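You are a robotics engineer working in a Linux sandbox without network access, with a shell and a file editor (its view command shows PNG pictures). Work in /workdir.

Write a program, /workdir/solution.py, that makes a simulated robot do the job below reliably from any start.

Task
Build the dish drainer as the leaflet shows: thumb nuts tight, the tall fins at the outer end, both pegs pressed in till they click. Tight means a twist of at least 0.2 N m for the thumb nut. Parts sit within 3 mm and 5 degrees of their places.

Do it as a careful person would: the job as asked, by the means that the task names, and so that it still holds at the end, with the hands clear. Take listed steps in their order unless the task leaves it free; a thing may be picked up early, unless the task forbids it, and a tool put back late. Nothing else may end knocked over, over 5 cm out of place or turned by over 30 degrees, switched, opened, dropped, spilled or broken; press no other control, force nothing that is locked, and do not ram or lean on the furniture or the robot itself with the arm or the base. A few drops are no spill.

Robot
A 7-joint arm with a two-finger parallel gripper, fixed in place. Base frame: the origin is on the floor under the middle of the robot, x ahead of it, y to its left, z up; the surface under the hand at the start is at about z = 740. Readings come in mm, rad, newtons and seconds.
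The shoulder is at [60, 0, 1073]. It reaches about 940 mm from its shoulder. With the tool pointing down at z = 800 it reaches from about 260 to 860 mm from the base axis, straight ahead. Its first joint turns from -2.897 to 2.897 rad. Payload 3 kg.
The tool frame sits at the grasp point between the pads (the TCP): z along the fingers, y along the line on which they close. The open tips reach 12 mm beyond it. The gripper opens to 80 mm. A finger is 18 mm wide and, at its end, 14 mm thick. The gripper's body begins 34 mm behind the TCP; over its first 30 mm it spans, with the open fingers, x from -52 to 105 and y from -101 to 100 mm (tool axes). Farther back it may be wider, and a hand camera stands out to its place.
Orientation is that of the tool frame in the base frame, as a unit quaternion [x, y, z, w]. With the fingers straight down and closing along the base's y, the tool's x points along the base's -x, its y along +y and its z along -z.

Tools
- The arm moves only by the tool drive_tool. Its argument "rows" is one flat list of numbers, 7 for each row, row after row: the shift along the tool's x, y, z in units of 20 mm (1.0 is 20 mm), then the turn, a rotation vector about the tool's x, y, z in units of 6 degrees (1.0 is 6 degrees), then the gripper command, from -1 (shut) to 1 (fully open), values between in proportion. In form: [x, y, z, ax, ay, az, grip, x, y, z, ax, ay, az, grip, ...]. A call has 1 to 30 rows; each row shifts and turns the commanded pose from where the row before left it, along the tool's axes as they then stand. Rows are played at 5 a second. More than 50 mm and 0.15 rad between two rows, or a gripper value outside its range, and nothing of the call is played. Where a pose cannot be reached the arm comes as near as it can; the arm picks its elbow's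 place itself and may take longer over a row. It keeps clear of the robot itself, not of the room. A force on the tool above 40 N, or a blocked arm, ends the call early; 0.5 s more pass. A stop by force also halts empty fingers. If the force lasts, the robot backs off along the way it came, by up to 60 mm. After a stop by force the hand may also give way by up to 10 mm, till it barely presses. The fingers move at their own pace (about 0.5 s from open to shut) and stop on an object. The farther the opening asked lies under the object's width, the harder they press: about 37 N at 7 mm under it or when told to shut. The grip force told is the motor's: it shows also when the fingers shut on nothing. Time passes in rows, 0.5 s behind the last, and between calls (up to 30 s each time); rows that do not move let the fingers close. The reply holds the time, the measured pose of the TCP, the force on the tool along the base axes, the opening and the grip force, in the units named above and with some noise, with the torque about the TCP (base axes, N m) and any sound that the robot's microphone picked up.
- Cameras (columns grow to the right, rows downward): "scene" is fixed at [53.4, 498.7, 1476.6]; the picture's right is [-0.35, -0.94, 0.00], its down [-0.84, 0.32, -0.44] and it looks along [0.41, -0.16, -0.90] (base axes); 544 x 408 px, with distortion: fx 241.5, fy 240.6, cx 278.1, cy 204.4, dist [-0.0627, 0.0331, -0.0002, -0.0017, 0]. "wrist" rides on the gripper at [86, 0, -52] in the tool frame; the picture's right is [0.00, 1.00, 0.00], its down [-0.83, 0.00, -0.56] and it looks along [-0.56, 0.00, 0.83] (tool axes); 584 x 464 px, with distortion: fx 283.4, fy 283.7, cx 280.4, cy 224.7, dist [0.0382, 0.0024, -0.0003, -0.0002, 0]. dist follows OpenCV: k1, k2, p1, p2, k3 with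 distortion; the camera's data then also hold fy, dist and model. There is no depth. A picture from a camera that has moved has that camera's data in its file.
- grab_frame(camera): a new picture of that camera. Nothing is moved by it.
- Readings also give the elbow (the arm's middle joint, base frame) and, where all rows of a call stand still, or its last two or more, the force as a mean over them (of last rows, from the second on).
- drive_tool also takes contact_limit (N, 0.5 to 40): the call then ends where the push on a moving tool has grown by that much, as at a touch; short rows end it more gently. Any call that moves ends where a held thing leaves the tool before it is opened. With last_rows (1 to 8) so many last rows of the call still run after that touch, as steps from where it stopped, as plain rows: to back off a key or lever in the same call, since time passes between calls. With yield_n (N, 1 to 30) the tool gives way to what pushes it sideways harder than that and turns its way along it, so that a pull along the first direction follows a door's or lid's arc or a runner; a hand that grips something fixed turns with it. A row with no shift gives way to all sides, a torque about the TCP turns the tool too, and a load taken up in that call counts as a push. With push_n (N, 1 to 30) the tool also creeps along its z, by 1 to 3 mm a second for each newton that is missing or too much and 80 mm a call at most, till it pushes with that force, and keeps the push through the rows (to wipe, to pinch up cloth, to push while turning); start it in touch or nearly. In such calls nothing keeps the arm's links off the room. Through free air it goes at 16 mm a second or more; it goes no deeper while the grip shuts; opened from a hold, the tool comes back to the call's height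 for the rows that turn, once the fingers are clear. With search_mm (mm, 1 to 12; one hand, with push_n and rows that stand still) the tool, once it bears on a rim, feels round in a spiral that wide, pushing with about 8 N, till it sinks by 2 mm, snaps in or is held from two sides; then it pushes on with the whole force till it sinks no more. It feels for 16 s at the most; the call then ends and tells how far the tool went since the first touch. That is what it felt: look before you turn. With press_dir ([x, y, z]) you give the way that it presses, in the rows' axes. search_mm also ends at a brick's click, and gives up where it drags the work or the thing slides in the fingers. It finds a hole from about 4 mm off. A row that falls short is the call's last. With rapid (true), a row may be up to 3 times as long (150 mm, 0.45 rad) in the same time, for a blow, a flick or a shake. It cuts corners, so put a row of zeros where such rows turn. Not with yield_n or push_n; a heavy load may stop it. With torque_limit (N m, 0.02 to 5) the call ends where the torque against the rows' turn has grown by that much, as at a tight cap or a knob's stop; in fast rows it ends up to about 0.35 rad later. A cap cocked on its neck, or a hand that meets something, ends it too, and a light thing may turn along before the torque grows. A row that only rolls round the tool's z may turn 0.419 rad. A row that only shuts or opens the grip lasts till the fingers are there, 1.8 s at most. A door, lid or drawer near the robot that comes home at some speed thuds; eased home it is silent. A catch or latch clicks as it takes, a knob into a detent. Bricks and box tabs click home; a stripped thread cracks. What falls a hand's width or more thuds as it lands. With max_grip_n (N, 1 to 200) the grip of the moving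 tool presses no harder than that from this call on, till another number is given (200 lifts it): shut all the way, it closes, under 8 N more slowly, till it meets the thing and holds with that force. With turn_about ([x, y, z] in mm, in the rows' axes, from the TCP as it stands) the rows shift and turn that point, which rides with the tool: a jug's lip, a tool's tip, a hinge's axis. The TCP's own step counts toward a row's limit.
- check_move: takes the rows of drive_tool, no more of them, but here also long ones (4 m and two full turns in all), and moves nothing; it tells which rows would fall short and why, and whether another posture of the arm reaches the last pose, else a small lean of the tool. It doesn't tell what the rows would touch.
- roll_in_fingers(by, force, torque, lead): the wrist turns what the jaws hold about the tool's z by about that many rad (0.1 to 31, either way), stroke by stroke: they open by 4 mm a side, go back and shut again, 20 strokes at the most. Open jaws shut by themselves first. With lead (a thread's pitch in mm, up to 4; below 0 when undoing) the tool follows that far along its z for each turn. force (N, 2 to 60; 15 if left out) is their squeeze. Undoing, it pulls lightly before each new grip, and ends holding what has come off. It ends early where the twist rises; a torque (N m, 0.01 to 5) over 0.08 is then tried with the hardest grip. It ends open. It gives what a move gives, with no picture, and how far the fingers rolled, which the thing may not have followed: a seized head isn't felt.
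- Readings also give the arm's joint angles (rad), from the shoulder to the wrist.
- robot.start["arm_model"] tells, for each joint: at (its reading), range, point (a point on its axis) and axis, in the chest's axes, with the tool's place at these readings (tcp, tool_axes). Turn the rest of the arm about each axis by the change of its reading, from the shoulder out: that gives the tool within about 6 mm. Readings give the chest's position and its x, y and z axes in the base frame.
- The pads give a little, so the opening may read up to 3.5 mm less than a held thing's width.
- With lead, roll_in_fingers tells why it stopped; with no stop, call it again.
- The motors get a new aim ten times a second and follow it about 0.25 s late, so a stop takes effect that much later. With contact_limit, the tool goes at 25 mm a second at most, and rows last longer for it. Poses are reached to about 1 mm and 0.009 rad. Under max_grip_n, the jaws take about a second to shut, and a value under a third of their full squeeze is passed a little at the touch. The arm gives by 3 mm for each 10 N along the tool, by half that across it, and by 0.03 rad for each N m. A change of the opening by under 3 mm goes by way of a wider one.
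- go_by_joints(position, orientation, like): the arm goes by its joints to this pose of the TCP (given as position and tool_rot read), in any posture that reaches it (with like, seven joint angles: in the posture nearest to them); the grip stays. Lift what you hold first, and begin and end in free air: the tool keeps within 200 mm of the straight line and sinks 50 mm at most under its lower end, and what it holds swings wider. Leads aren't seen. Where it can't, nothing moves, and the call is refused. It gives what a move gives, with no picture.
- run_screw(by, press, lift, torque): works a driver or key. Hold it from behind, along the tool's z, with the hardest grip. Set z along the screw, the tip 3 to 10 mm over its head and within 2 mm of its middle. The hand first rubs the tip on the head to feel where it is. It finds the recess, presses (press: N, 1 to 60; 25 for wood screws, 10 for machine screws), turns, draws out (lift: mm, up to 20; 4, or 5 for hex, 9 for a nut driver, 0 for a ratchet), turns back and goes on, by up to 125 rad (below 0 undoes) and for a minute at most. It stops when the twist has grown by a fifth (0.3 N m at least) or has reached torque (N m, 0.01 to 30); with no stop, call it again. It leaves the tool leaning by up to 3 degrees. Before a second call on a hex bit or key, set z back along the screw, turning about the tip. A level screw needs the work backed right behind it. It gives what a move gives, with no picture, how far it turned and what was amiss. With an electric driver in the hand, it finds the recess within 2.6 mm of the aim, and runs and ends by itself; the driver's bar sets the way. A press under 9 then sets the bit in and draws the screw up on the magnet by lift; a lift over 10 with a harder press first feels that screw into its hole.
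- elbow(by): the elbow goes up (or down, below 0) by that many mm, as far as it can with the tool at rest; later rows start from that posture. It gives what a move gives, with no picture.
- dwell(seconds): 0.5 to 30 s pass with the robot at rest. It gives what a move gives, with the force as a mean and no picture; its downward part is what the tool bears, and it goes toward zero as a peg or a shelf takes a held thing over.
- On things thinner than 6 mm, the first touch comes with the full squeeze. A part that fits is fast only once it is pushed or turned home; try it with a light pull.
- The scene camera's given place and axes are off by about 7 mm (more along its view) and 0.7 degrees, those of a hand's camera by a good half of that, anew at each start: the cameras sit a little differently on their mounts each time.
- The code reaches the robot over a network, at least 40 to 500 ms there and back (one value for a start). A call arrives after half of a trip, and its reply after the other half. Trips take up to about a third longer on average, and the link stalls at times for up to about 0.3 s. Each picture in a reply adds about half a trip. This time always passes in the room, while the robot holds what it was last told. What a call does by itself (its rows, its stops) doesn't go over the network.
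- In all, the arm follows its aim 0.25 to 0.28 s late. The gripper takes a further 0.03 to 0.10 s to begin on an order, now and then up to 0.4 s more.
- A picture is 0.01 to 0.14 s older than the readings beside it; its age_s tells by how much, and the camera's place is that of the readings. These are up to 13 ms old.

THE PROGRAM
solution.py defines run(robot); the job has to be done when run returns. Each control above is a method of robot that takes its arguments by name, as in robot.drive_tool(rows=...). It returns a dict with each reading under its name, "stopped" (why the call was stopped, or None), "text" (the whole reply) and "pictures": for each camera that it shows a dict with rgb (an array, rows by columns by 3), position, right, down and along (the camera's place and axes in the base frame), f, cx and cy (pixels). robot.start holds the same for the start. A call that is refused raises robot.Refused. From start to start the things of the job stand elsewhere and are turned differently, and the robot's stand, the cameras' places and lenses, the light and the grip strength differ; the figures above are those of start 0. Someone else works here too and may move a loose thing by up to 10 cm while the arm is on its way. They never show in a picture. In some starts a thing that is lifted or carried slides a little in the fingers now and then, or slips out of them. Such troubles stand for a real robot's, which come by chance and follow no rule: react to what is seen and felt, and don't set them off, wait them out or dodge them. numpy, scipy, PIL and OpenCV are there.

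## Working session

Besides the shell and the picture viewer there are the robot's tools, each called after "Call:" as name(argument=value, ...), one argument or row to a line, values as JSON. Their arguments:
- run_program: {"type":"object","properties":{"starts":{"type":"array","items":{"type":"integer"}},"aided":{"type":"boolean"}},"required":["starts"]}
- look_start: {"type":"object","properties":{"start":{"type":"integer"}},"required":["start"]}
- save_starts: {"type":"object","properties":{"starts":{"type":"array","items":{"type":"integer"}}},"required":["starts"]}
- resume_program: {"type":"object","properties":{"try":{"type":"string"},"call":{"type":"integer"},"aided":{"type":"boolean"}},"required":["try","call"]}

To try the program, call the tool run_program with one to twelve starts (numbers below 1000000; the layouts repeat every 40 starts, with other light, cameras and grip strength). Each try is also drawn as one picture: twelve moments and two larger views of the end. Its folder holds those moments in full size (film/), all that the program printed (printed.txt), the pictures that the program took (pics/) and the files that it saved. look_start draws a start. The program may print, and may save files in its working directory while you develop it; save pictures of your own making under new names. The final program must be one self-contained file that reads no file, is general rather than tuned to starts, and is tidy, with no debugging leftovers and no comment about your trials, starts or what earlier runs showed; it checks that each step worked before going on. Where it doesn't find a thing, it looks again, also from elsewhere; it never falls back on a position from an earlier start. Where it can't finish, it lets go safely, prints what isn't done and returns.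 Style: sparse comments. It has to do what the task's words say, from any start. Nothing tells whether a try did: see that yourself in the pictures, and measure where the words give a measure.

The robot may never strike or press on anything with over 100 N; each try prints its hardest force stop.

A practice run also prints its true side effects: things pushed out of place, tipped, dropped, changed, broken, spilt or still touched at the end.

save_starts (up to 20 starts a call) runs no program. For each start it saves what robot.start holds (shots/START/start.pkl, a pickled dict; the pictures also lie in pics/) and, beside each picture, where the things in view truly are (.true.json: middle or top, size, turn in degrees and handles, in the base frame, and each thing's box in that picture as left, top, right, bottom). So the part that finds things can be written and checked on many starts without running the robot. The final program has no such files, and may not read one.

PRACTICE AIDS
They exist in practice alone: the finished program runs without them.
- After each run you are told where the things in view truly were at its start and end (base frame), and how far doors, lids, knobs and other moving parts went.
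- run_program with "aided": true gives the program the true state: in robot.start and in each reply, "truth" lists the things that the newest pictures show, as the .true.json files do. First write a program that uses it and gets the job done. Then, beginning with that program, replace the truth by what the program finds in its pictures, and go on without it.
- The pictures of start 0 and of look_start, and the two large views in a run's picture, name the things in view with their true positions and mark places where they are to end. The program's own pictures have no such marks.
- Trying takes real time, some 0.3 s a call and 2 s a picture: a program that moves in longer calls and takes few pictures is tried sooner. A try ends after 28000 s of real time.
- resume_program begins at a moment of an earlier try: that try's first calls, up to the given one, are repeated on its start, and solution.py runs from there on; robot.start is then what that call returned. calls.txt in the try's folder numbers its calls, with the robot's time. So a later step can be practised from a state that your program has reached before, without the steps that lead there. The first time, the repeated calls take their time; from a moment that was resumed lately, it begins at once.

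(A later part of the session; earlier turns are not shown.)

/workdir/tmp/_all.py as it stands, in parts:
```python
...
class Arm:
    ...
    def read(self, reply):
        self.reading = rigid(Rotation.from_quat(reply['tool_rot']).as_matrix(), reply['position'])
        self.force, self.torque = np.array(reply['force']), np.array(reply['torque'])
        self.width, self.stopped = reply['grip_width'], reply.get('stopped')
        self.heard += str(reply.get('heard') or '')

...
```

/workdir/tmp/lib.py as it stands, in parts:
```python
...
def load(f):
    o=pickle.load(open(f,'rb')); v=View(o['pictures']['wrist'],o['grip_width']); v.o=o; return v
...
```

Call:
run_program(
  starts=[41,42,43],
  aided=true,
)

```text
start 41: the program ran to its end; ended at 1159 s after 681 calls; force stops 0; side effects: none; picture: runs/018_start41/film.png
truly, at the start (base frame, mm): drainer slab middle [548.0, 362.0, 765.0], turned -39.0 degrees; notched rail middle [34.0, 507.0, 751.0], turned 139.0 degrees; notched rail middle [480.0, 86.0, 751.0], turned 122.0 degrees; tall plate fin middle [222.0, 628.0, 795.0], turned -34.0 degrees; tall plate fin middle [307.0, 572.0, 795.0], turned -34.0 degrees; tall plate fin middle [335.0, 553.0, 795.0], turned -34.0 degrees; short plate fin middle [250.0, 610.0, 779.0], turned -34.0 degrees; short plate fin middle [279.0, 591.0, 779.0], turned -34.0 degrees; short plate fin middle [364.0, 535.0, 779.0], turned -34.0 degrees; cutlery holder middle [800.0, 190.0, 781.0], turned -51.0 degrees; cutlery divider middle [718.0, 89.0, 809.0], turned -49.0 degrees; thumb nut middle [219.0, 330.0, 748.0], turned -85.0 degrees; thumb nut middle [150.0, 540.0, 748.0], turned -74.0 degrees; thumb nut middle [638.0, 113.0, 748.0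], turned -24.0 degrees; thumb nut middle [643.0, -86.0, 748.0], turned 160.0 degrees; drying peg middle [755.0, 47.0, 808.0], turned 131.0 degrees
truly, at the end (base frame, mm): drainer slab middle [546.0, 360.0, 765.0], turned -39.0 degrees; notched rail middle [462.0, 372.0, 768.0], turned 141.0 degrees; notched rail middle [519.0, 441.0, 768.0], turned -39.0 degrees; tall plate fin middle [480.0, 415.0, 806.0], turned -39.0 degrees; tall plate fin middle [459.0, 432.0, 806.0], turned -39.0 degrees; tall plate fin middle [439.0, 449.0, 806.0], turned -39.0 degrees; short plate fin middle [521.0, 381.0, 790.0], turned -39.0 degrees; short plate fin middle [501.0, 398.0, 790.0], turned -39.0 degrees; short plate fin middle [542.0, 364.0, 790.0], turned -39.0 degrees; cutlery holder middle [667.0, 310.0, 798.0], turned -39.0 degrees; cutlery divider middle [666.0, 309.0, 812.0], turned -39.0 degrees; thumb nut middle [600.0, 375.0, 787.0], turned -9.0 degrees; thumb nut middle [543.0, 305.0, 787.0], turned -150.0 degrees; thumb nut middle [382.0, 437.0, 787.0], turned -54.0 degrees; drying peg middle [644.0, 227.0, 808.0], turned 136.0 degrees; drying peg middle [586.0, 274.0, 808.0], turned 167.0 degrees

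start 42: the program ran to its end; ended at 996 s after 575 calls; force stops 0; side effects: none; picture: runs/018_start42/film.png
truly, at the start (base frame, mm): drainer slab middle [398.0, 372.0, 765.0], turned -45.0 degrees; notched rail middle [110.0, 390.0, 751.0], turned 150.0 degrees; notched rail middle [308.0, 209.0, 751.0], turned 115.0 degrees; tall plate fin middle [121.0, 713.0, 795.0], turned -30.0 degrees; tall plate fin middle [209.0, 662.0, 795.0], turned -30.0 degrees; tall plate fin middle [239.0, 645.0, 795.0], turned -30.0 degrees; short plate fin middle [150.0, 696.0, 779.0], turned -30.0 degrees; short plate fin middle [180.0, 679.0, 779.0], turned -30.0 degrees; short plate fin middle [269.0, 629.0, 779.0], turned -30.0 degrees; cutlery holder middle [788.0, 148.0, 781.0], turned 105.0 degrees; cutlery divider middle [587.0, 121.0, 809.0], turned -51.0 degrees; thumb nut middle [122.0, 536.0, 748.0], turned -64.0 degrees; thumb nut middle [53.0, 542.0, 748.0], turned 82.0 degrees; thumb nut middle [499.0, 99.0, 748.0], turned 80.0 degrees; thumb nut middle [531.0, 36.0, 748.0], turned -34.0 degrees; drying peg middle [623.0, 78.0, 808.0], turned 129.0 degrees
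truly, at the end (base frame, mm): drainer slab middle [399.0, 368.0, 765.0], turned -45.0 degrees; notched rail middle [316.0, 387.0, 768.0], turned 135.0 degrees; notched rail middle [378.0, 451.0, 768.0], turned 135.0 degrees; tall plate fin middle [338.0, 428.0, 806.0], turned -45.0 degrees; tall plate fin middle [318.0, 447.0, 806.0], turned -45.0 degrees; tall plate fin middle [299.0, 466.0, 806.0], turned -45.0 degrees; short plate fin middle [395.0, 372.0, 790.0], turned -45.0 degrees; short plate fin middle [376.0, 391.0, 790.0], turned -45.0 degrees; short plate fin middle [356.0, 410.0, 790.0], turned -45.0 degrees; cutlery holder middle [514.0, 307.0, 798.0], turned 136.0 degrees; cutlery divider middle [515.0, 308.0, 812.0], turned -44.0 degrees; thumb nut middle [305.0, 523.0, 787.0], turned 38.0 degrees; thumb nut middle [242.0, 459.0, 787.0], turned -137.0 degrees; thumb nut middle [453.0, 378.0, 787.0], turned -66.0 degrees; thumb nut middle [390.0, 313.0, 787.0], turned 136.0 degrees; drying peg middle [430.0, 279.0, 808.0], turned 160.0 degrees

start 43: the program ran to its end; ended at 1048 s after 605 calls; force stops 0; side effects: none; picture: runs/018_start43/film.png
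truly, at the start (base frame, mm): drainer slab middle [538.0, -7.0, 765.0], turned -87.0 degrees; notched rail middle [363.0, 113.0, 751.0], turned 95.0 degrees; notched rail middle [358.0, -243.0, 751.0], turned -91.0 degrees; tall plate fin middle [571.0, 429.0, 795.0], turned -106.0 degrees; tall plate fin middle [543.0, 331.0, 795.0], turned -106.0 degrees; tall plate fin middle [533.0, 299.0, 795.0], turned -106.0 degrees; short plate fin middle [562.0, 397.0, 779.0], turned -106.0 degrees; short plate fin middle [552.0, 364.0, 779.0], turned -106.0 degrees; short plate fin middle [524.0, 266.0, 779.0], turned -106.0 degrees; cutlery holder middle [692.0, -392.0, 781.0], turned 170.0 degrees; cutlery divider middle [433.0, -269.0, 809.0], turned -59.0 degrees; thumb nut middle [336.0, 259.0, 748.0], turned -20.0 degrees; thumb nut middle [335.0, 352.0, 748.0], turned 175.0 degrees; thumb nut middle [316.0, -329.0, 748.0], turned 111.0 degrees; thumb nut middle [348.0, -454.0, 748.0], turned -162.0 degrees; drying peg middle [462.0, -317.0, 808.0], turned 121.0 degrees
truly, at the end (base frame, mm): drainer slab middle [536.0, -9.0, 765.0], turned -87.0 degrees; notched rail middle [488.0, 62.0, 768.0], turned 92.0 degrees; notched rail middle [577.0, 66.0, 768.0], turned 93.0 degrees; tall plate fin middle [532.0, 77.0, 806.0], turned -87.0 degrees; tall plate fin middle [531.0, 104.0, 806.0], turned -88.0 degrees; tall plate fin middle [530.0, 131.0, 806.0], turned -88.0 degrees; short plate fin middle [535.0, -3.0, 790.0], turned -88.0 degrees; short plate fin middle [534.0, 24.0, 790.0], turned -88.0 degrees; short plate fin middle [533.0, 51.0, 790.0], turned -88.0 degrees; cutlery holder middle [578.0, -131.0, 798.0], turned -88.0 degrees; cutlery divider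 middle [578.0, -132.0, 812.0], turned -88.0 degrees; thumb nut middle [573.0, 169.0, 787.0], turned 50.0 degrees; thumb nut middle [492.0, -42.0, 787.0], turned -94.0 degrees; thumb nut middle [483.0, 165.0, 787.0], turned -100.0 degrees; thumb nut middle [582.0, -39.0, 787.0], turned 55.0 degrees; drying peg middle [498.0, -95.0, 808.0], turned 138.0 degrees
```

```bash
cd /workdir; ls runs/018_start41 | grep -v pkl; grep -v '\[p' runs/018_start41/log.txt | awk '/stroke/{n++; if(n%6)next} {print}' | cut -c1-150 | head -230
```

```text
calls.txt
film
film.png
log.txt
pics
printed.txt
solution.py
  41 mount [ 1.9 -0.3  1.4 -0.1  0.1 -0.1] table 740.01 10
  41   rack [292.7 579.3 752.1] ['s', 't', 't', 's', 's', 't']
  41   found stand [754.   44.3 758.1] 0.66
  41   found divider [717.4  86.5 809. ] 0.85
  41   found peg [754.4  44.5 808.1] 0.82
  41   found peg [791.5   2.1 808.1] 0.96
  41   found holder [802.1 188.6 781. ] 0.70
  41   found rail [479.9  83.4 751.1] 0.89
  41   found rail [ 33.6 504.3 751.1] 0.95
  41   found nut [219.  328.  747.9] 0.99
  41   found nut [149.7 537.8 747.9] 0.93
  41   found nut [637.7 110.9 747.9] 0.94
  41   found nut [642.5 -88.1 747.9] 0.99
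  41 pick rail [ 33.6 504.3 751.1] grip [ 0.  0. 16.  0. -0.  0.] turn 46
  73   seen 0.98 [-0.  -0.8  0.   0.  -0.  -0.1]
  79   width 20.0 [-0.4 -0.4  1. ] [0.6 0.1 0.5 0.  0.1 0.1] None
  82   end [  0.   0.   0.   0.   0. 180.] [ 3. 26.]
  86   in hand 0.85 [ 0.2 -0.1 -0.  -0.   0.4 -0.1]
  86   in hand 0.82 [ 0.2 -0.1 -0.  -0.   0.4 -0.1]
  86   slab [0.1 0.6 0. ] 0.95 78
  95   down False [ 0.2  0.9 -0.2] [ 0.4 -0.8  0. ] stopped in row 21: the force o
  98   slab [-0.1 -0.3  0. ] 0.97 73
  98   sits rail [-0.7  0.9 -0.2 -0.  -0.1 -0. ] 0.95
  98 pick rail [479.9  83.4 751.1] grip [  0.   0.  16.   0.  -0. 180.] turn -69
 107   seen 0.96 [ 0.9 -0.2  0.1  0.   0.  -0. ]
 113   width 20.0 [-0.1 -0.4 -0.3] [ 0.8  0.6  0.9 -0.1  0.1 -0.3] None
 116   end [0. 0. 0. 0. 0. 0.] [ 3. 26.]
 124   in hand 0.78 [ 0.3 -0.1  0.1  0.  -0.2  0.1]
 124   in hand 0.72 [ 1.1 -0.1 -0.3 -0.  -0.   0.1]
 124   slab [-0.1  0.1  0.1] 0.97 73
 132   down False [-0.5  0.4 -0. ] [-0.4  0.   1.9] 
 136   slab [-0.1 -0.1 -0. ] 1.00 50
 136   sits rail [-0.2  0.2 -0.2 -0.  -0.  -0.1] 0.94
 136 pick nut [642.5 -88.1 747.9] grip [ 0.  0. 15.  0. -0. 15.] turn 24
 143   seen 0.93 [ 0.2  0.5 -0.  -0.   0.   0. ]
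 149   width 25.3 [ 0.   0.4 -0.2] [ 0.6  0.5 -0.3 -0.1  0.1 -0.2] None
 158   in hand 0.96 [-0.1 -0.  -0.2  0.   0.   0. ]
 158   in hand 1.00 [ 0.7  0.  -0.9 -0.   1.3  0. ]
 158   slab [-0.2  0.  -0.1] 0.98 59
 163   down False [ 0.3 -0.2  6.1] [0. 0. 0.] stopped in row 6: the force on
 170   sweep 25.0 125.0 pull [-1.2 -2.7  0.7] stopped in row 4: the force on
 216   stroke 701 25.6 [-0.4 -1.3  0.3] -0.04 
 263   stroke 1302 25.2 [ 1.1  0.3 -0.6] -0.02 
 309   stroke 1904 26.0 [-1.2 -2.5  0.3] -0.01 
 351   slab [-0.2 -0.4  0.1] 1.00 65
 351   sits nut [-0.1  0.1  0.   0.  -0.   0. ] 0.90
 351 pick nut [219.  328.  747.9] grip [ 0.  0. 15.  0. -0. 90.] turn 26
 356   seen 0.90 [ 0.2  0.5  0.  -0.   0.  -0. ]
 362   width 25.1 [ 0.6 -0.6  0.3] [ 1.   0.3  0.4  0.1  0.1 -0.3] None
 369   in hand 0.96 [-0.2  0.  -0.3  0.   0.3 -0. ]
 369   in hand 0.96 [ 0.7  0.  -0.9 -0.   1.4  0. ]
 369   slab [-0.2  0.  -0. ] 1.00 47
 375   down False [ 0.1 -0.   6.1] [0.4 0.2 0.2] stopped in row 6: the force on
 382   sweep 50.0 140.0 pull [-1.6 -2.3  0.8] stopped in row 4: the force on
 389   stroke 181 25.1 [-2.4 -1.7  2. ] -0.01 
 430   stroke 723 25.0 [-0.9 -1.1  0.1] 0.02 
 473   stroke 1265 24.7 [-0.9 -0.6  0.7] 0.0 
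 514   stroke 1807 24.8 [-1.  -4.9  0. ] 0.01 
 555   slab [-0.2 -0.1  0. ] 1.00 46
 555   sits nut [ 0.  -0.2  0.1  0.  -0.  -0. ] 0.95
 555 pick nut [637.7 110.9 747.9] grip [  0.   0.  15.  -0.  -0. -30.] turn -41
 565   seen 0.97 [ 0.3  0.4  0.  -0.   0.   0. ]
 570   width 25.0 [ 0.3  0.1 -0.3] [-0.9 -0.2  0.3 -0.1  0.1 -0.1] None
 583   in hand 1.00 [-0.2 -0.  -0.3 -0.   0.2 -0. ]
 583   in hand 1.00 [ 0.8 -0.  -1.  -0.   1.  -0. ]
 583   slab [ 0.3 -0.4  0. ] 0.94 153
 588   down False [0.5 0.  6.4] [-1.4 -0.3 -0.3] stopped in row 5: the force on
 596   sweep -105.0 195.0 pull [-0.2  1.   0. ] stopped in row 2: the force on
 606   stroke 600 25.0 [-0.9  1.2 -0.3] 0.04 
 666   stroke 2160 24.9 [ 2.  -1.2  0.1] 0.06 stopped in row 4: the torque grew by the amount asked; the c
 683   slab [-0.4 -0.5 -0.2] 0.99 147
 683   sits nut [-0.2  0.2 -0.   0.  -0.  -0. ] 0.85
 683 pick nut [149.7 537.8 747.9] grip [  0.   0.  17. -19.   0. 179.] turn 99
 689   seen 0.97 [ 0.2  0.9  0.  -0.  -0.  -0. ]
 694   width 25.5 [0.3 0.9 0.5] [-0.7  0.5  0.6  0.1  0.1  0.1] None
 703   in hand 1.00 [ 0. -0.  0.  0.  0.  0.]
 703   in hand 1.00 [ 0.  -0.  -0.1  0.   1.1 -0. ]
 707   put down nut [510.8 133.1 747.9]
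 712 pick nut [510.8 133.1 747.9] grip [ 0.  0. 15.  0. -0. 15.] turn 15
 718   seen 0.93 [ 1.4 -0.1  0.  -0.  -0.   0. ]
 723   width 25.2 [ 0.1 -0.1  0.1] [-0.2 -0.8 -0.3 -0.3  0.  -0.1] None
 734   in hand 0.96 [-0.3  0.  -0.4 -0.   0.3  0. ]
 734   in hand 0.96 [-0.7  0.  -0.2  0.   0.6 -0. ]
 734   slab [ 0.4  0.  -0. ] 0.90 236
 740   down False [ 0.7  0.2 10.1] [-0.1  0.1  1. ] stopped in row 5: the force on
 741   down False [0.2 0.2 9.3] [-2.   0.5 -0.5] stopped in row 3: the force on
 749   sweep -105.0 195.0 pull [-1.3 -1.  -1.4] stopped in row 2: the force on
 800   stroke 1803 25.0 [-1.2 -0.3  0. ] -0.04 
 837   slab [-0.1 -0.6 -0.2] 0.94 265
 837   sits nut [-0.3  0.  -0.2  0.  -0.  -0. ] 0.97
 837 pick tall fin [335.3 551.2 795.6] grip [  0.   0.  92.  -0.  -0. -90.] turn -7
 843   seen 0.99 [ 0.2 -0.6 -0.   0.   0.  -0. ]
 848   width 9.6 [-0.2  0.7  0.3] [ 0.7  1.2  0.4 -0.   0.  -0.2] None
 850   end [  0.   0.   0.   0.   0. 180.] [30. 30.]
 853   in hand 0.89 [-0.  -0.1  0.2 -0.   0.1 -0. ]
 853   in hand 0.99 [-3.9 -0.  -0.3  0.2  2.9 -0.1]
 853   slab [-0.1 -0.   0.1] 0.97 111
 860   down False [0.1 1.8 0.6] [ 0.  -0.8  0.2] stopped in row 14: the force o
 864   slab [-0.  -0.1 -0. ] 0.98 132
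 864   sits tall fin [-0.2  0.8  0.8 -0.  -0.2  0.1] 0.99
 864 pick tall fin [306.8 570.  795.5] grip [  0.   0.  92.  -0.  -0. -90.] turn -10
 868   seen 1.00 [ 0.1 -1.  -0.   0.   0.  -0.1]
 872   width 9.8 [0.1 0.1 0. ] [-0.1 -0.7  0.9 -0.3 -0.   0.1] None
 875   end [  0.   0.   0.   0.   0. 180.] [ 1. 30.]
 878   in hand 0.98 [ 0.1 -0.1 -0.1 -0.   0.2 -0. ]
 878   in hand 0.98 [-0.8 -0.1 -0.3 -0.1  0.8 -0. ]
 878   slab [-0.1 -0.   0. ] 0.98 133
 885   down False [-0.1  1.   0.8] [0.1 1.6 1.3] stopped in row 14: the force o
 890   slab [-0.1  0.1 -0. ] 0.99 158
 890   sits tall fin [-0.3  1.   0.6 -0.  -0.3 -0.1] 1.00
 890 pick tall fin [222.  626.2 795.6] grip [  0.   0.  92.  -0.  -0. -90.] turn -19
 893   seen 1.00 [ 0.  -1.  -0.  -0.   0.  -0.1]
 898   width 9.4 [-0.1 -0.4  0.5] [ 0.5  0.6 -0.4  0.1  0.1 -0.1] None
 901   end [  0.   0.   0.   0.   0. 180.] [ 1. 30.]
 904   in hand 0.95 [ 0.2 -0.1 -0.3 -0.   0.5 -0. ]
 904   in hand 1.00 [-1.2 -0.1 -0.7 -0.1  1.5  0. ]
 904   slab [ 0.  -0.4 -0. ] 0.97 160
 912   down False [0.  1.6 0.3] [-0.4 -0.7  1. ] stopped in row 14: the force o
 916   slab [ 0.1  0.1 -0. ] 0.99 204
 916   sits tall fin [-0.3  1.2  0.5 -0.  -0.3 -0.1] 0.98
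 916 pick short fin [278.5 588.7 779.1] grip [  0.   0.  62.  -0.  -0. -90.] turn -13
 921   seen 1.00 [ 0.4 -0.8 -0.  -0.  -0.   0. ]
 925   width 9.3 [-1.1 -0.1  0.5] [-1.2 -0.8  0.4 -0.   0.1 -0.2] None
 928   end [ -3.   0.   4.  17.   0. 179.] [ 7. 10.]
 931   in hand 0.92 [-0.  -0.1  0.2 -0.   0.1  0. ]
 931   in hand 0.88 [-0.5 -0.1  1.2 -0.1  0.4  0. ]
 931   slab [0.1 0.1 0. ] 0.99 113
 938   down False [0.6 0.1 0.1] [0.3 2.8 3.5] 
 943   slab [ 0.1  0.1 -0. ] 0.99 121
 943   sits short fin [-1.8  1.3  0.3 -0.   1.  -0. ] 0.95
 943 pick short fin [250.3 607.5 779.2] grip [  0.   0.  62.  -0.  -0. -90.] turn -16
 948   seen 1.00 [ 0.1 -0.2 -0.  -0.   0.   0.1]
 953   width 9.5 [ 0.5 -0.1 -0.4] [ 0.2  1.  -0.1 -0.2 -0.2  0. ] None
 956   end [ -2.   0.   3.  11.   0. 180.] [ 6. 11.]
 960   in hand 0.94 [-0.1 -0.1  0.   0.1 -0.3 -0.1]
 960   in hand 0.93 [-1.1 -0.1  0.8  0.1  0.7 -0.2]
 960   slab [-0.2 -0.1 -0. ] 0.96 162
 967   down False [0.3 0.5 6.9] [0.3 0.9 0.5] stopped in row 13: the force o
 968   down False [0.7 0.7 6.6] [0.3 0.4 0.1] stopped in row 4: the force on
 972   down True [-0.4  1.2 -2.3] [0.  0.3 0.8] stopped in row 5: it sank and bears again, or is held from two sides; the commanded pose i
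 976   slab [ 0. -0. -0.] 0.98 168
 976   sits short fin [-1.2  0.8  0.6  0.   0.4 -0.1] 0.86
 976 pick short fin [363.5 532.3 779. ] grip [  0.   0.  62.  -0.  -0. -90.] turn -4
 980   seen 1.00 [ 0.1 -1.  -0.  -0.   0.   0. ]
 985   width 9.7 [ 0.2  0.1 -0.7] [ 0.  -0.6 -0.1  0.  -0.1  0.1] None
 988   end [ -2.   0.   3.  11.   0. 180.] [ 6. 14.]
 991   in hand 0.94 [ 0.1 -0.1 -0.  -0.   0.1 -0. ]
 991   in hand 0.90 [ 0.2 -0.1 -0.2 -0.   0.  -0. ]
 991   slab [ 0.1 -0.2  0. ] 0.97 176
 998   down False [1.1 0.3 7. ] [1.2 0.6 0.5] stopped in row 12: the force o
 999   down False [1.1 0.4 6.9] [0.2 1.1 1.2] stopped in row 4: the force on
1003   down True [ 1.2  1.1 -1.9] [-0.7 -0.4 -0.6] stopped in row 5: it sank and bears again, or is held from two sides; the commanded pose i
1007   slab [-0.1  0.1 -0.1] 0.98 185
1007   sits short fin [-1.   1.1  0.4  0.   0.1 -0.1] 0.85
1007 pick holder [802.1 188.6 781. ] grip [ 25.   0.  70.   0.  -0. 180.] turn -67
1012   seen 0.76 [ 0.   2.7 -0.2 -0.  -0.  -0.3]
1017   width 57.8 [-0.1  0.2  1.7] [ 0.3  0.2 -0.3  0.1  0.1 -0.2] None
1020   end [  0.   0.   0.   0.   0. 180.] [30. 30.]
1023   in hand 0.55 [ 0.1  0.   0.2 -0.1 -0.6  0.1]
1023   in hand 0.55 [ 0.7 -0.1 -0.4 -0.  -1.1  0. ]
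1023   slab [0.2 0.4 0. ] 0.98 133
1029   down False [-0.5 -0.1 -0.2] [1.9 0.1 2.2] 
1034   slab [-0.1  0.  -0. ] 0.89 136
1034   sits holder [-0.4 -1.1 -0.1  0.1 -0.4 -0. ] 0.62
1034 pick divider [717.4  86.5 809. ] grip [  0.   0.  94.  -0.  -0. -90.] turn 33
1037   seen 0.96 [ 0.4 -0.4 -0.   0.  -0.   0.4]
1042   width 4.5 [-0.2  0.1  0.6] [-0.8  1.1 -0.5 -0.2  0.  -0.1] None
1045   end [  0.   0.   0.   0.   0. 180.] [17. 30.]
1048   in hand 0.97 [-0.1 -0.   0.2 -0.  -0.5 -0.1]
1048   in hand 0.98 [-1.6 -0.1  0.5 -0.   0.4 -0.1]
1048   slab [-0.   0.   0.1] 0.93 115
1062   down False [-0.7 -1.1  0.4] [0.2 0.5 1.2] stopped in row 13: the force o
1066   slab [0. 0. 0.] 0.96 113
1066   sits divider [ 0.5 -0.2 -0.2  0.   0.1  0. ] 0.91
1066 pick peg [791.5   2.1 808.1] grip [  0.   0. 112.   0.  -0.  15.] turn 15
1070   seen 0.96 [-0.1  0.8 -0.  -0.  -0.   0. ]
1076   width 16.3 [ 0.3 -0.3  0.4] [ 1.1 -0.6 -0.  -0.1  0.2  0.1] None
1078   end [ 0.  0.  0.  0.  0. 75.] [30. 30.]
1083   in hand 0.92 [-0.1  0.  -0.1 -0.1 -0.  -0. ]
1083   in hand 0.91 [-5.1  0.   3.7 -0.1  1.7 -0. ]
1083   slab [-0.3 -0.4  0.1] 0.93 171
1089   down False [0.8 0.8 5.4] [-0.4 -0.4 -0.2] stopped in row 8: the force on
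1090   press 4.8 
1091   press 5.9 
1092   press 7.6 
1094   press 7.3 
1095   press 10.3 
1096   press 11.7 
1097   press 12.4 
1098   HEARD snap
1098   press 9.8 snap
1103   slab [0.2 0.1 0. ] 0.88 172
1103   sits peg [ 0.1  1.5  0.8 -0.2  0.3  0. ] 0.95
1103 pick peg [754.4  44.5 808.1] grip [  0.   0. 112.   0.  -0.  30.] turn 26
1106   seen 0.91 [ 0.2  0.6 -0.   0.   0.   0. ]
1111   width 16.2 [0.4 0.3 0.5] [ 0.5 -0.1 -0.1 -0.2 -0.3 -0. ] None
1114   end [ 0.  0.  0.  0.  0. 45.] [30. 22.]
1117   in hand 0.95 [ 0.  -0.   0.  -0.1 -0.1  0. ]
1117   in hand 0.97 [-3.1 -0.   2.4 -0.   1.   0. ]
1117   slab [ 0.3 -0.3 -0.1] 0.81 133
1124   down False [-0.9 -0.2  5.3] [ 0.6  0.7 -0.7] stopped in row 8: the force on
1125   press 0.9 
1126   press 2.9 
1127   press 6.8 
1128   press 7.3 
1129   press 8.6 
1130   press 10.6 
1132   press 12.2 
1133   press 9.7 
1134   HEARD snap
1134   press 9.5 snap
1138   slab [-0.2  0.2 -0. ] 0.78 135
1138   sits peg [ 0.4  1.2  0.4 -0.1  0.1 -0. ] 0.97
1159   sits short fin [-0.9  0.5  0.  -0.1  0.1 -0.2] 0.89
1159   sits tall fin [ 0.2  1.   0.3 -0.2 -0.3 -0.2] 0.96
1159   sits tall fin [-0.1  0.6  0.3 -0.1 -0.  -0.2] 0.92
1159   sits short fin [-0.5  0.8  0.3 -0.  -0.1 -0.2] 0.95
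1159   sits short fin [-0.8  0.7  0.4 -0.   0.1 -0.2] 0.93
1159   sits tall fin [-0.9  0.7  0.2 -0.   0.  -0. ] 0.91
1159   sits divider [ 0.9 -1.8  0.2  0.2  0.1 -0. ] 0.67
1159   sits peg [ 0.8 -0.   0.4 -0.1  0.1  0. ] 0.92
1159   sits peg [ 0.9  0.9  0.6 -0.3 -0.   0. ] 0.87
1159   sits holder [ 0.8 -1.6  0.3  0.3 -0.  -0.1] 0.87
1159   sits rail [ 0.   0.4 -0.1 -0.   0.  -0.1] 0.69
1159   sits rail [-0.2  0.9  0.3 -0.1 -0.  -0. ] 0.66
1159   sits nut [-0.2  0.3  0.  -0.  -0.  -0. ] 0.79
1159   sits nut [ 0.1 -0.1 -0.  -0.   0.  -0. ] 0.90
1159   sits nut [ 0.1 -0.1 -0.2  0.   0.  -0. ] 0.94
1159   sits nut [-0.2  0.2 -0.1 -0.  -0.  -0. ] 0.82
1159 END
```

View /workdir/runs/018_start41/film.png

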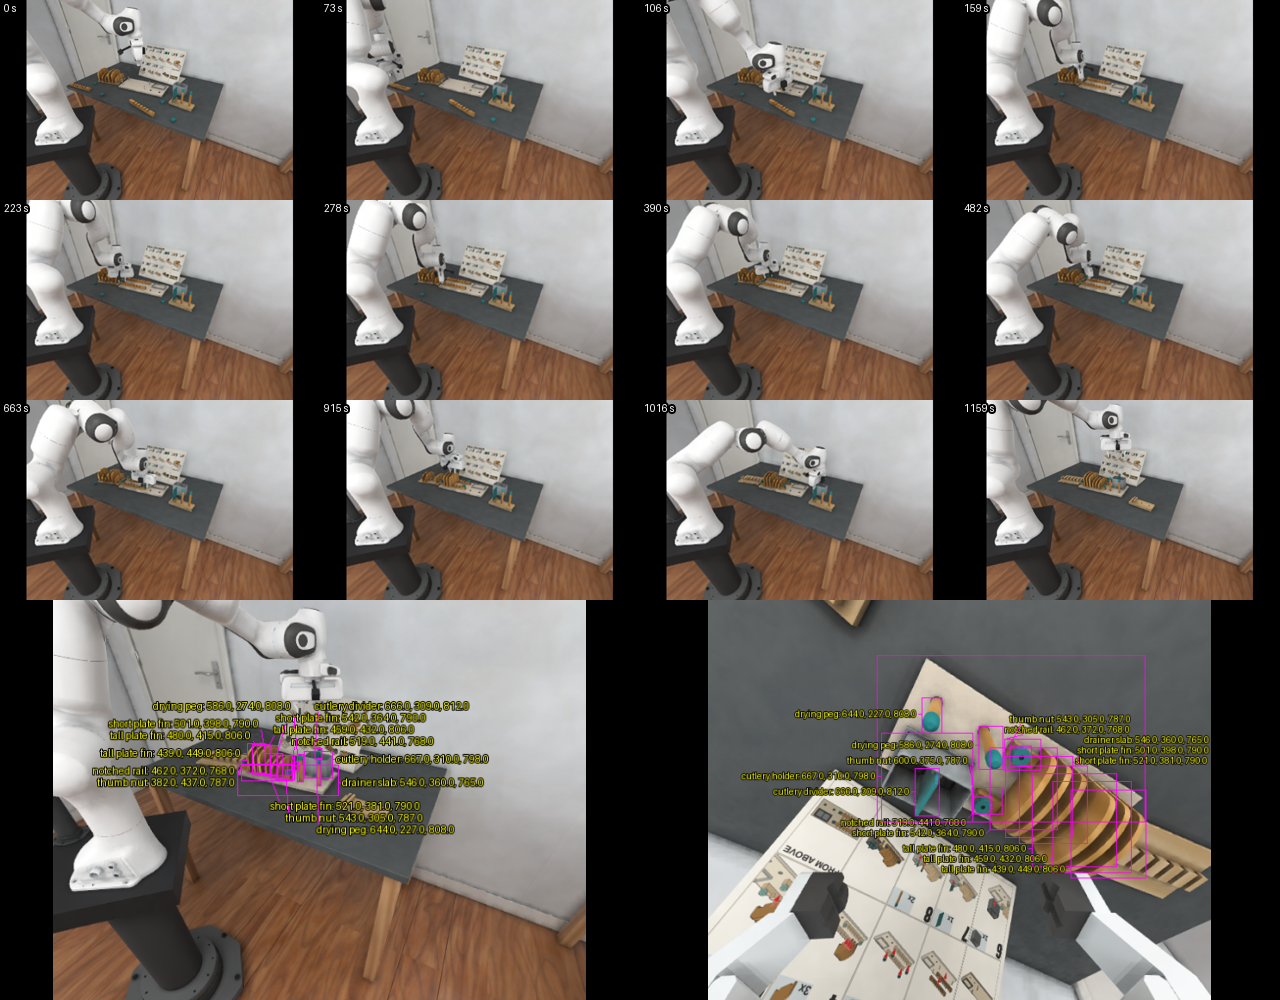

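```bash
cd /workdir && cat > tmp/sm.py <<'E'
import sys,glob,re
for d in sorted(sum([glob.glob('/workdir/runs/%s*'%a) for a in sys.argv[1:]],[])):
    try: L=open(d+'/log.txt').read().splitlines()
    except: print(d,'no log'); continue
    print('==',d.split('/')[-1],L[-1].strip(),open(d+'/printed.txt').read()[-200:].strip())
    cur=''; n=0; pic=''
    for i,l in enumerate(L):
        w=l.split()
        if '[p' in l: pic=w[1]
        if ' pick ' in l: cur=' '.join(w[2:4]).split('[')[0]; n=0
        bad=any(k in l for k in('SETBACK','GONE','LOST','travel','Error','File "','put down','WARN')) or ('HEARD' in l and 'snap' not in l)
        if 'found' in l and i>35: bad=True
        if 'down True' in l: n+=1; bad=n>1
        nums=lambda s:[float(x) for x in re.findall(r'-?\d+\.?\d*',s)]
        if 'sits' in l:
            v=nums(l.split('[')[1]); bad=max(map(abs,v[:6]))>2.4 or v[6]<0.5
        if 'in hand' in l and 'in hand' not in L[i-1] and i+1<len(L):
            a,b=nums(l.split('hand')[1]),nums(L[i+1].split('hand')[1]); 
            if b[0]>a[0]+0.1 or a[0]<0.5: bad=True; l+=' ->'+L[i+1].split('hand')[1]
        if '  slab [' in l: v=nums(l.split('[')[1]); bad=max(map(abs,v[:2]))>1.5 or v[3]<0.6
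        if 'seen' in l: v=nums(l.split('seen')[1]); bad=v[0]<0.6 or max(map(abs,v[1:]))>3
        if bad: print('  ',cur,pic,re.sub(' +',' ',l)[:150])
E
python3 tmp/sm.py 018; python3 - <<'E'
import pickle,glob
o=pickle.load(open(sorted(glob.glob('/workdir/runs/018_start41/p*.pkl'))[-2],'rb'))
for t in o['truth']:
    if 'nut' in t['name'] or 'peg' in t['name'] or 'slab' in t['name']: print(t)
E
grep -B4 'sits nut' runs/018_start42/log.txt | grep stroke | cut -c1-100; grep stroke runs/018_start43/log.txt | grep stopped | cut -c1-100; du -sh runs; df -h . | tail -1
```

```text
== 018_start41 1159 END 
   nut  [p0408]  707 put down nut [510.8 133.1 747.9]
== 018_start42 995 END 
   rail  [p0022]  69 GONE nut [ 52.4 543. 748.3]
   rail  [p0022]  69 SETBACK something has been moved
   short fin [p0434]  770 in hand 0.75 [ 0.4 -0. -0.3 -0. 0.3 -0. ] -> 0.88 [ 3.6 0.1 1.4 0. -3.2 0. ]
== 018_start43 1047 END 
   short fin [p0481]  849 in hand 0.79 [ 0.1 0. 0. -0. 0.2 0.1] -> 0.90 [ 0.1 0. 0.8 -0.1 0.1 0.2]
{'name': 'drainer slab', 'centre': [546.0, 360.0, 765.0], 'size': [390.0, 160.0, 50.0], 'yaw': -39.0, 'tilt': 0, 'foot_top_z': [740.0, 790.0]}
{'name': 'thumb nut', 'centre': [438.0, 507.0, 787.0], 'size': [25.0, 25.0, 16.0], 'yaw': -2.0, 'tilt': 0, 'foot_top_z': [779.0, 794.0]}
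{'name': 'thumb nut', 'centre': [600.0, 375.0, 787.0], 'size': [25.0, 25.0, 16.0], 'yaw': -9.0, 'tilt': 0, 'foot_top_z': [779.0, 794.0]}
{'name': 'thumb nut', 'centre': [543.0, 305.0, 787.0], 'size': [25.0, 25.0, 16.0], 'yaw': -150.0, 'tilt': 0, 'foot_top_z': [779.0, 794.0]}
{'name': 'thumb nut', 'centre': [382.0, 437.0, 787.0], 'size': [25.0, 25.0, 16.0], 'yaw': -54.0, 'tilt': 0, 'foot_top_z': [779.0, 794.0]}
{'name': 'drying peg', 'centre': [644.0, 227.0, 808.0], 'size': [17.0, 17.0, 124.0], 'yaw': 136.0, 'tilt': 0, 'foot_top_z': [746.0, 870.0]}
 239   stroke 2157 25.1 [-0.5  0.   0.2] 0.01 stopped in row 4: the torque grew by the amount asked;
 246   stroke 2170 24.4 [-0.3  0.1 -0.2] -0.14 stopped in row 6: the torque grew by the amount asked
 417   stroke 2202 25.7 [-1.  -1.6  0.7] 0.04 stopped in row 2: the torque grew by the amount asked;
 426   stroke 2221 25.2 [ 0.3 -4.1  2.7] -0.17 stopped in row 9: the torque grew by the amount asked
 537   stroke 2192 25.3 [0.  0.6 0. ] -0.02 stopped in row 5: the torque grew by the amount asked; t
 546   stroke 2206 24.3 [-0.1  0.8  0.1] 0.01 stopped in row 7: the torque grew by the amount asked;
 662   stroke 2174 25.0 [-0.6 -2.  -0.6] 0.04 stopped in row 5: the torque grew by the amount asked;
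 672   stroke 2209 24.4 [1.1 1.9 0.4] -0.13 stopped in row 15: the torque grew by the amount asked; 
 288   stroke 2199 24.9 [ 0.1 -0.1  1.6] 0.1 stopped in row 3: the torque grew by the amount asked; 
 296   stroke 2210 24.7 [-2.3 -0.7  0.6] -0.16 stopped in row 6: the torque grew by the amount asked
 458   stroke 2193 25.1 [-0.8 -0.3 -0.4] -0.08 stopped in row 5: the torque grew by the amount asked
 466   stroke 2207 24.7 [-0.4  0.9  0.4] -0.17 stopped in row 7: the torque grew by the amount asked
 572   stroke 2163 25.1 [-1.3  0.9  0.5] 0.07 stopped in row 4: the torque grew by the amount asked;
 580   stroke 2178 24.6 [ 0.4  0.  -0.7] -0.15 stopped in row 7: the torque grew by the amount asked
 698   stroke 2168 25.1 [ 0.4 -0.5  0.2] -0.01 stopped in row 5: the torque grew by the amount asked
 705   stroke 2182 24.6 [-0.1 -0.5  0.7] -0.04 stopped in row 8: the torque grew by the amount asked
618M	runs
/dev/vda        252G  2.2G   79G   3% /
```

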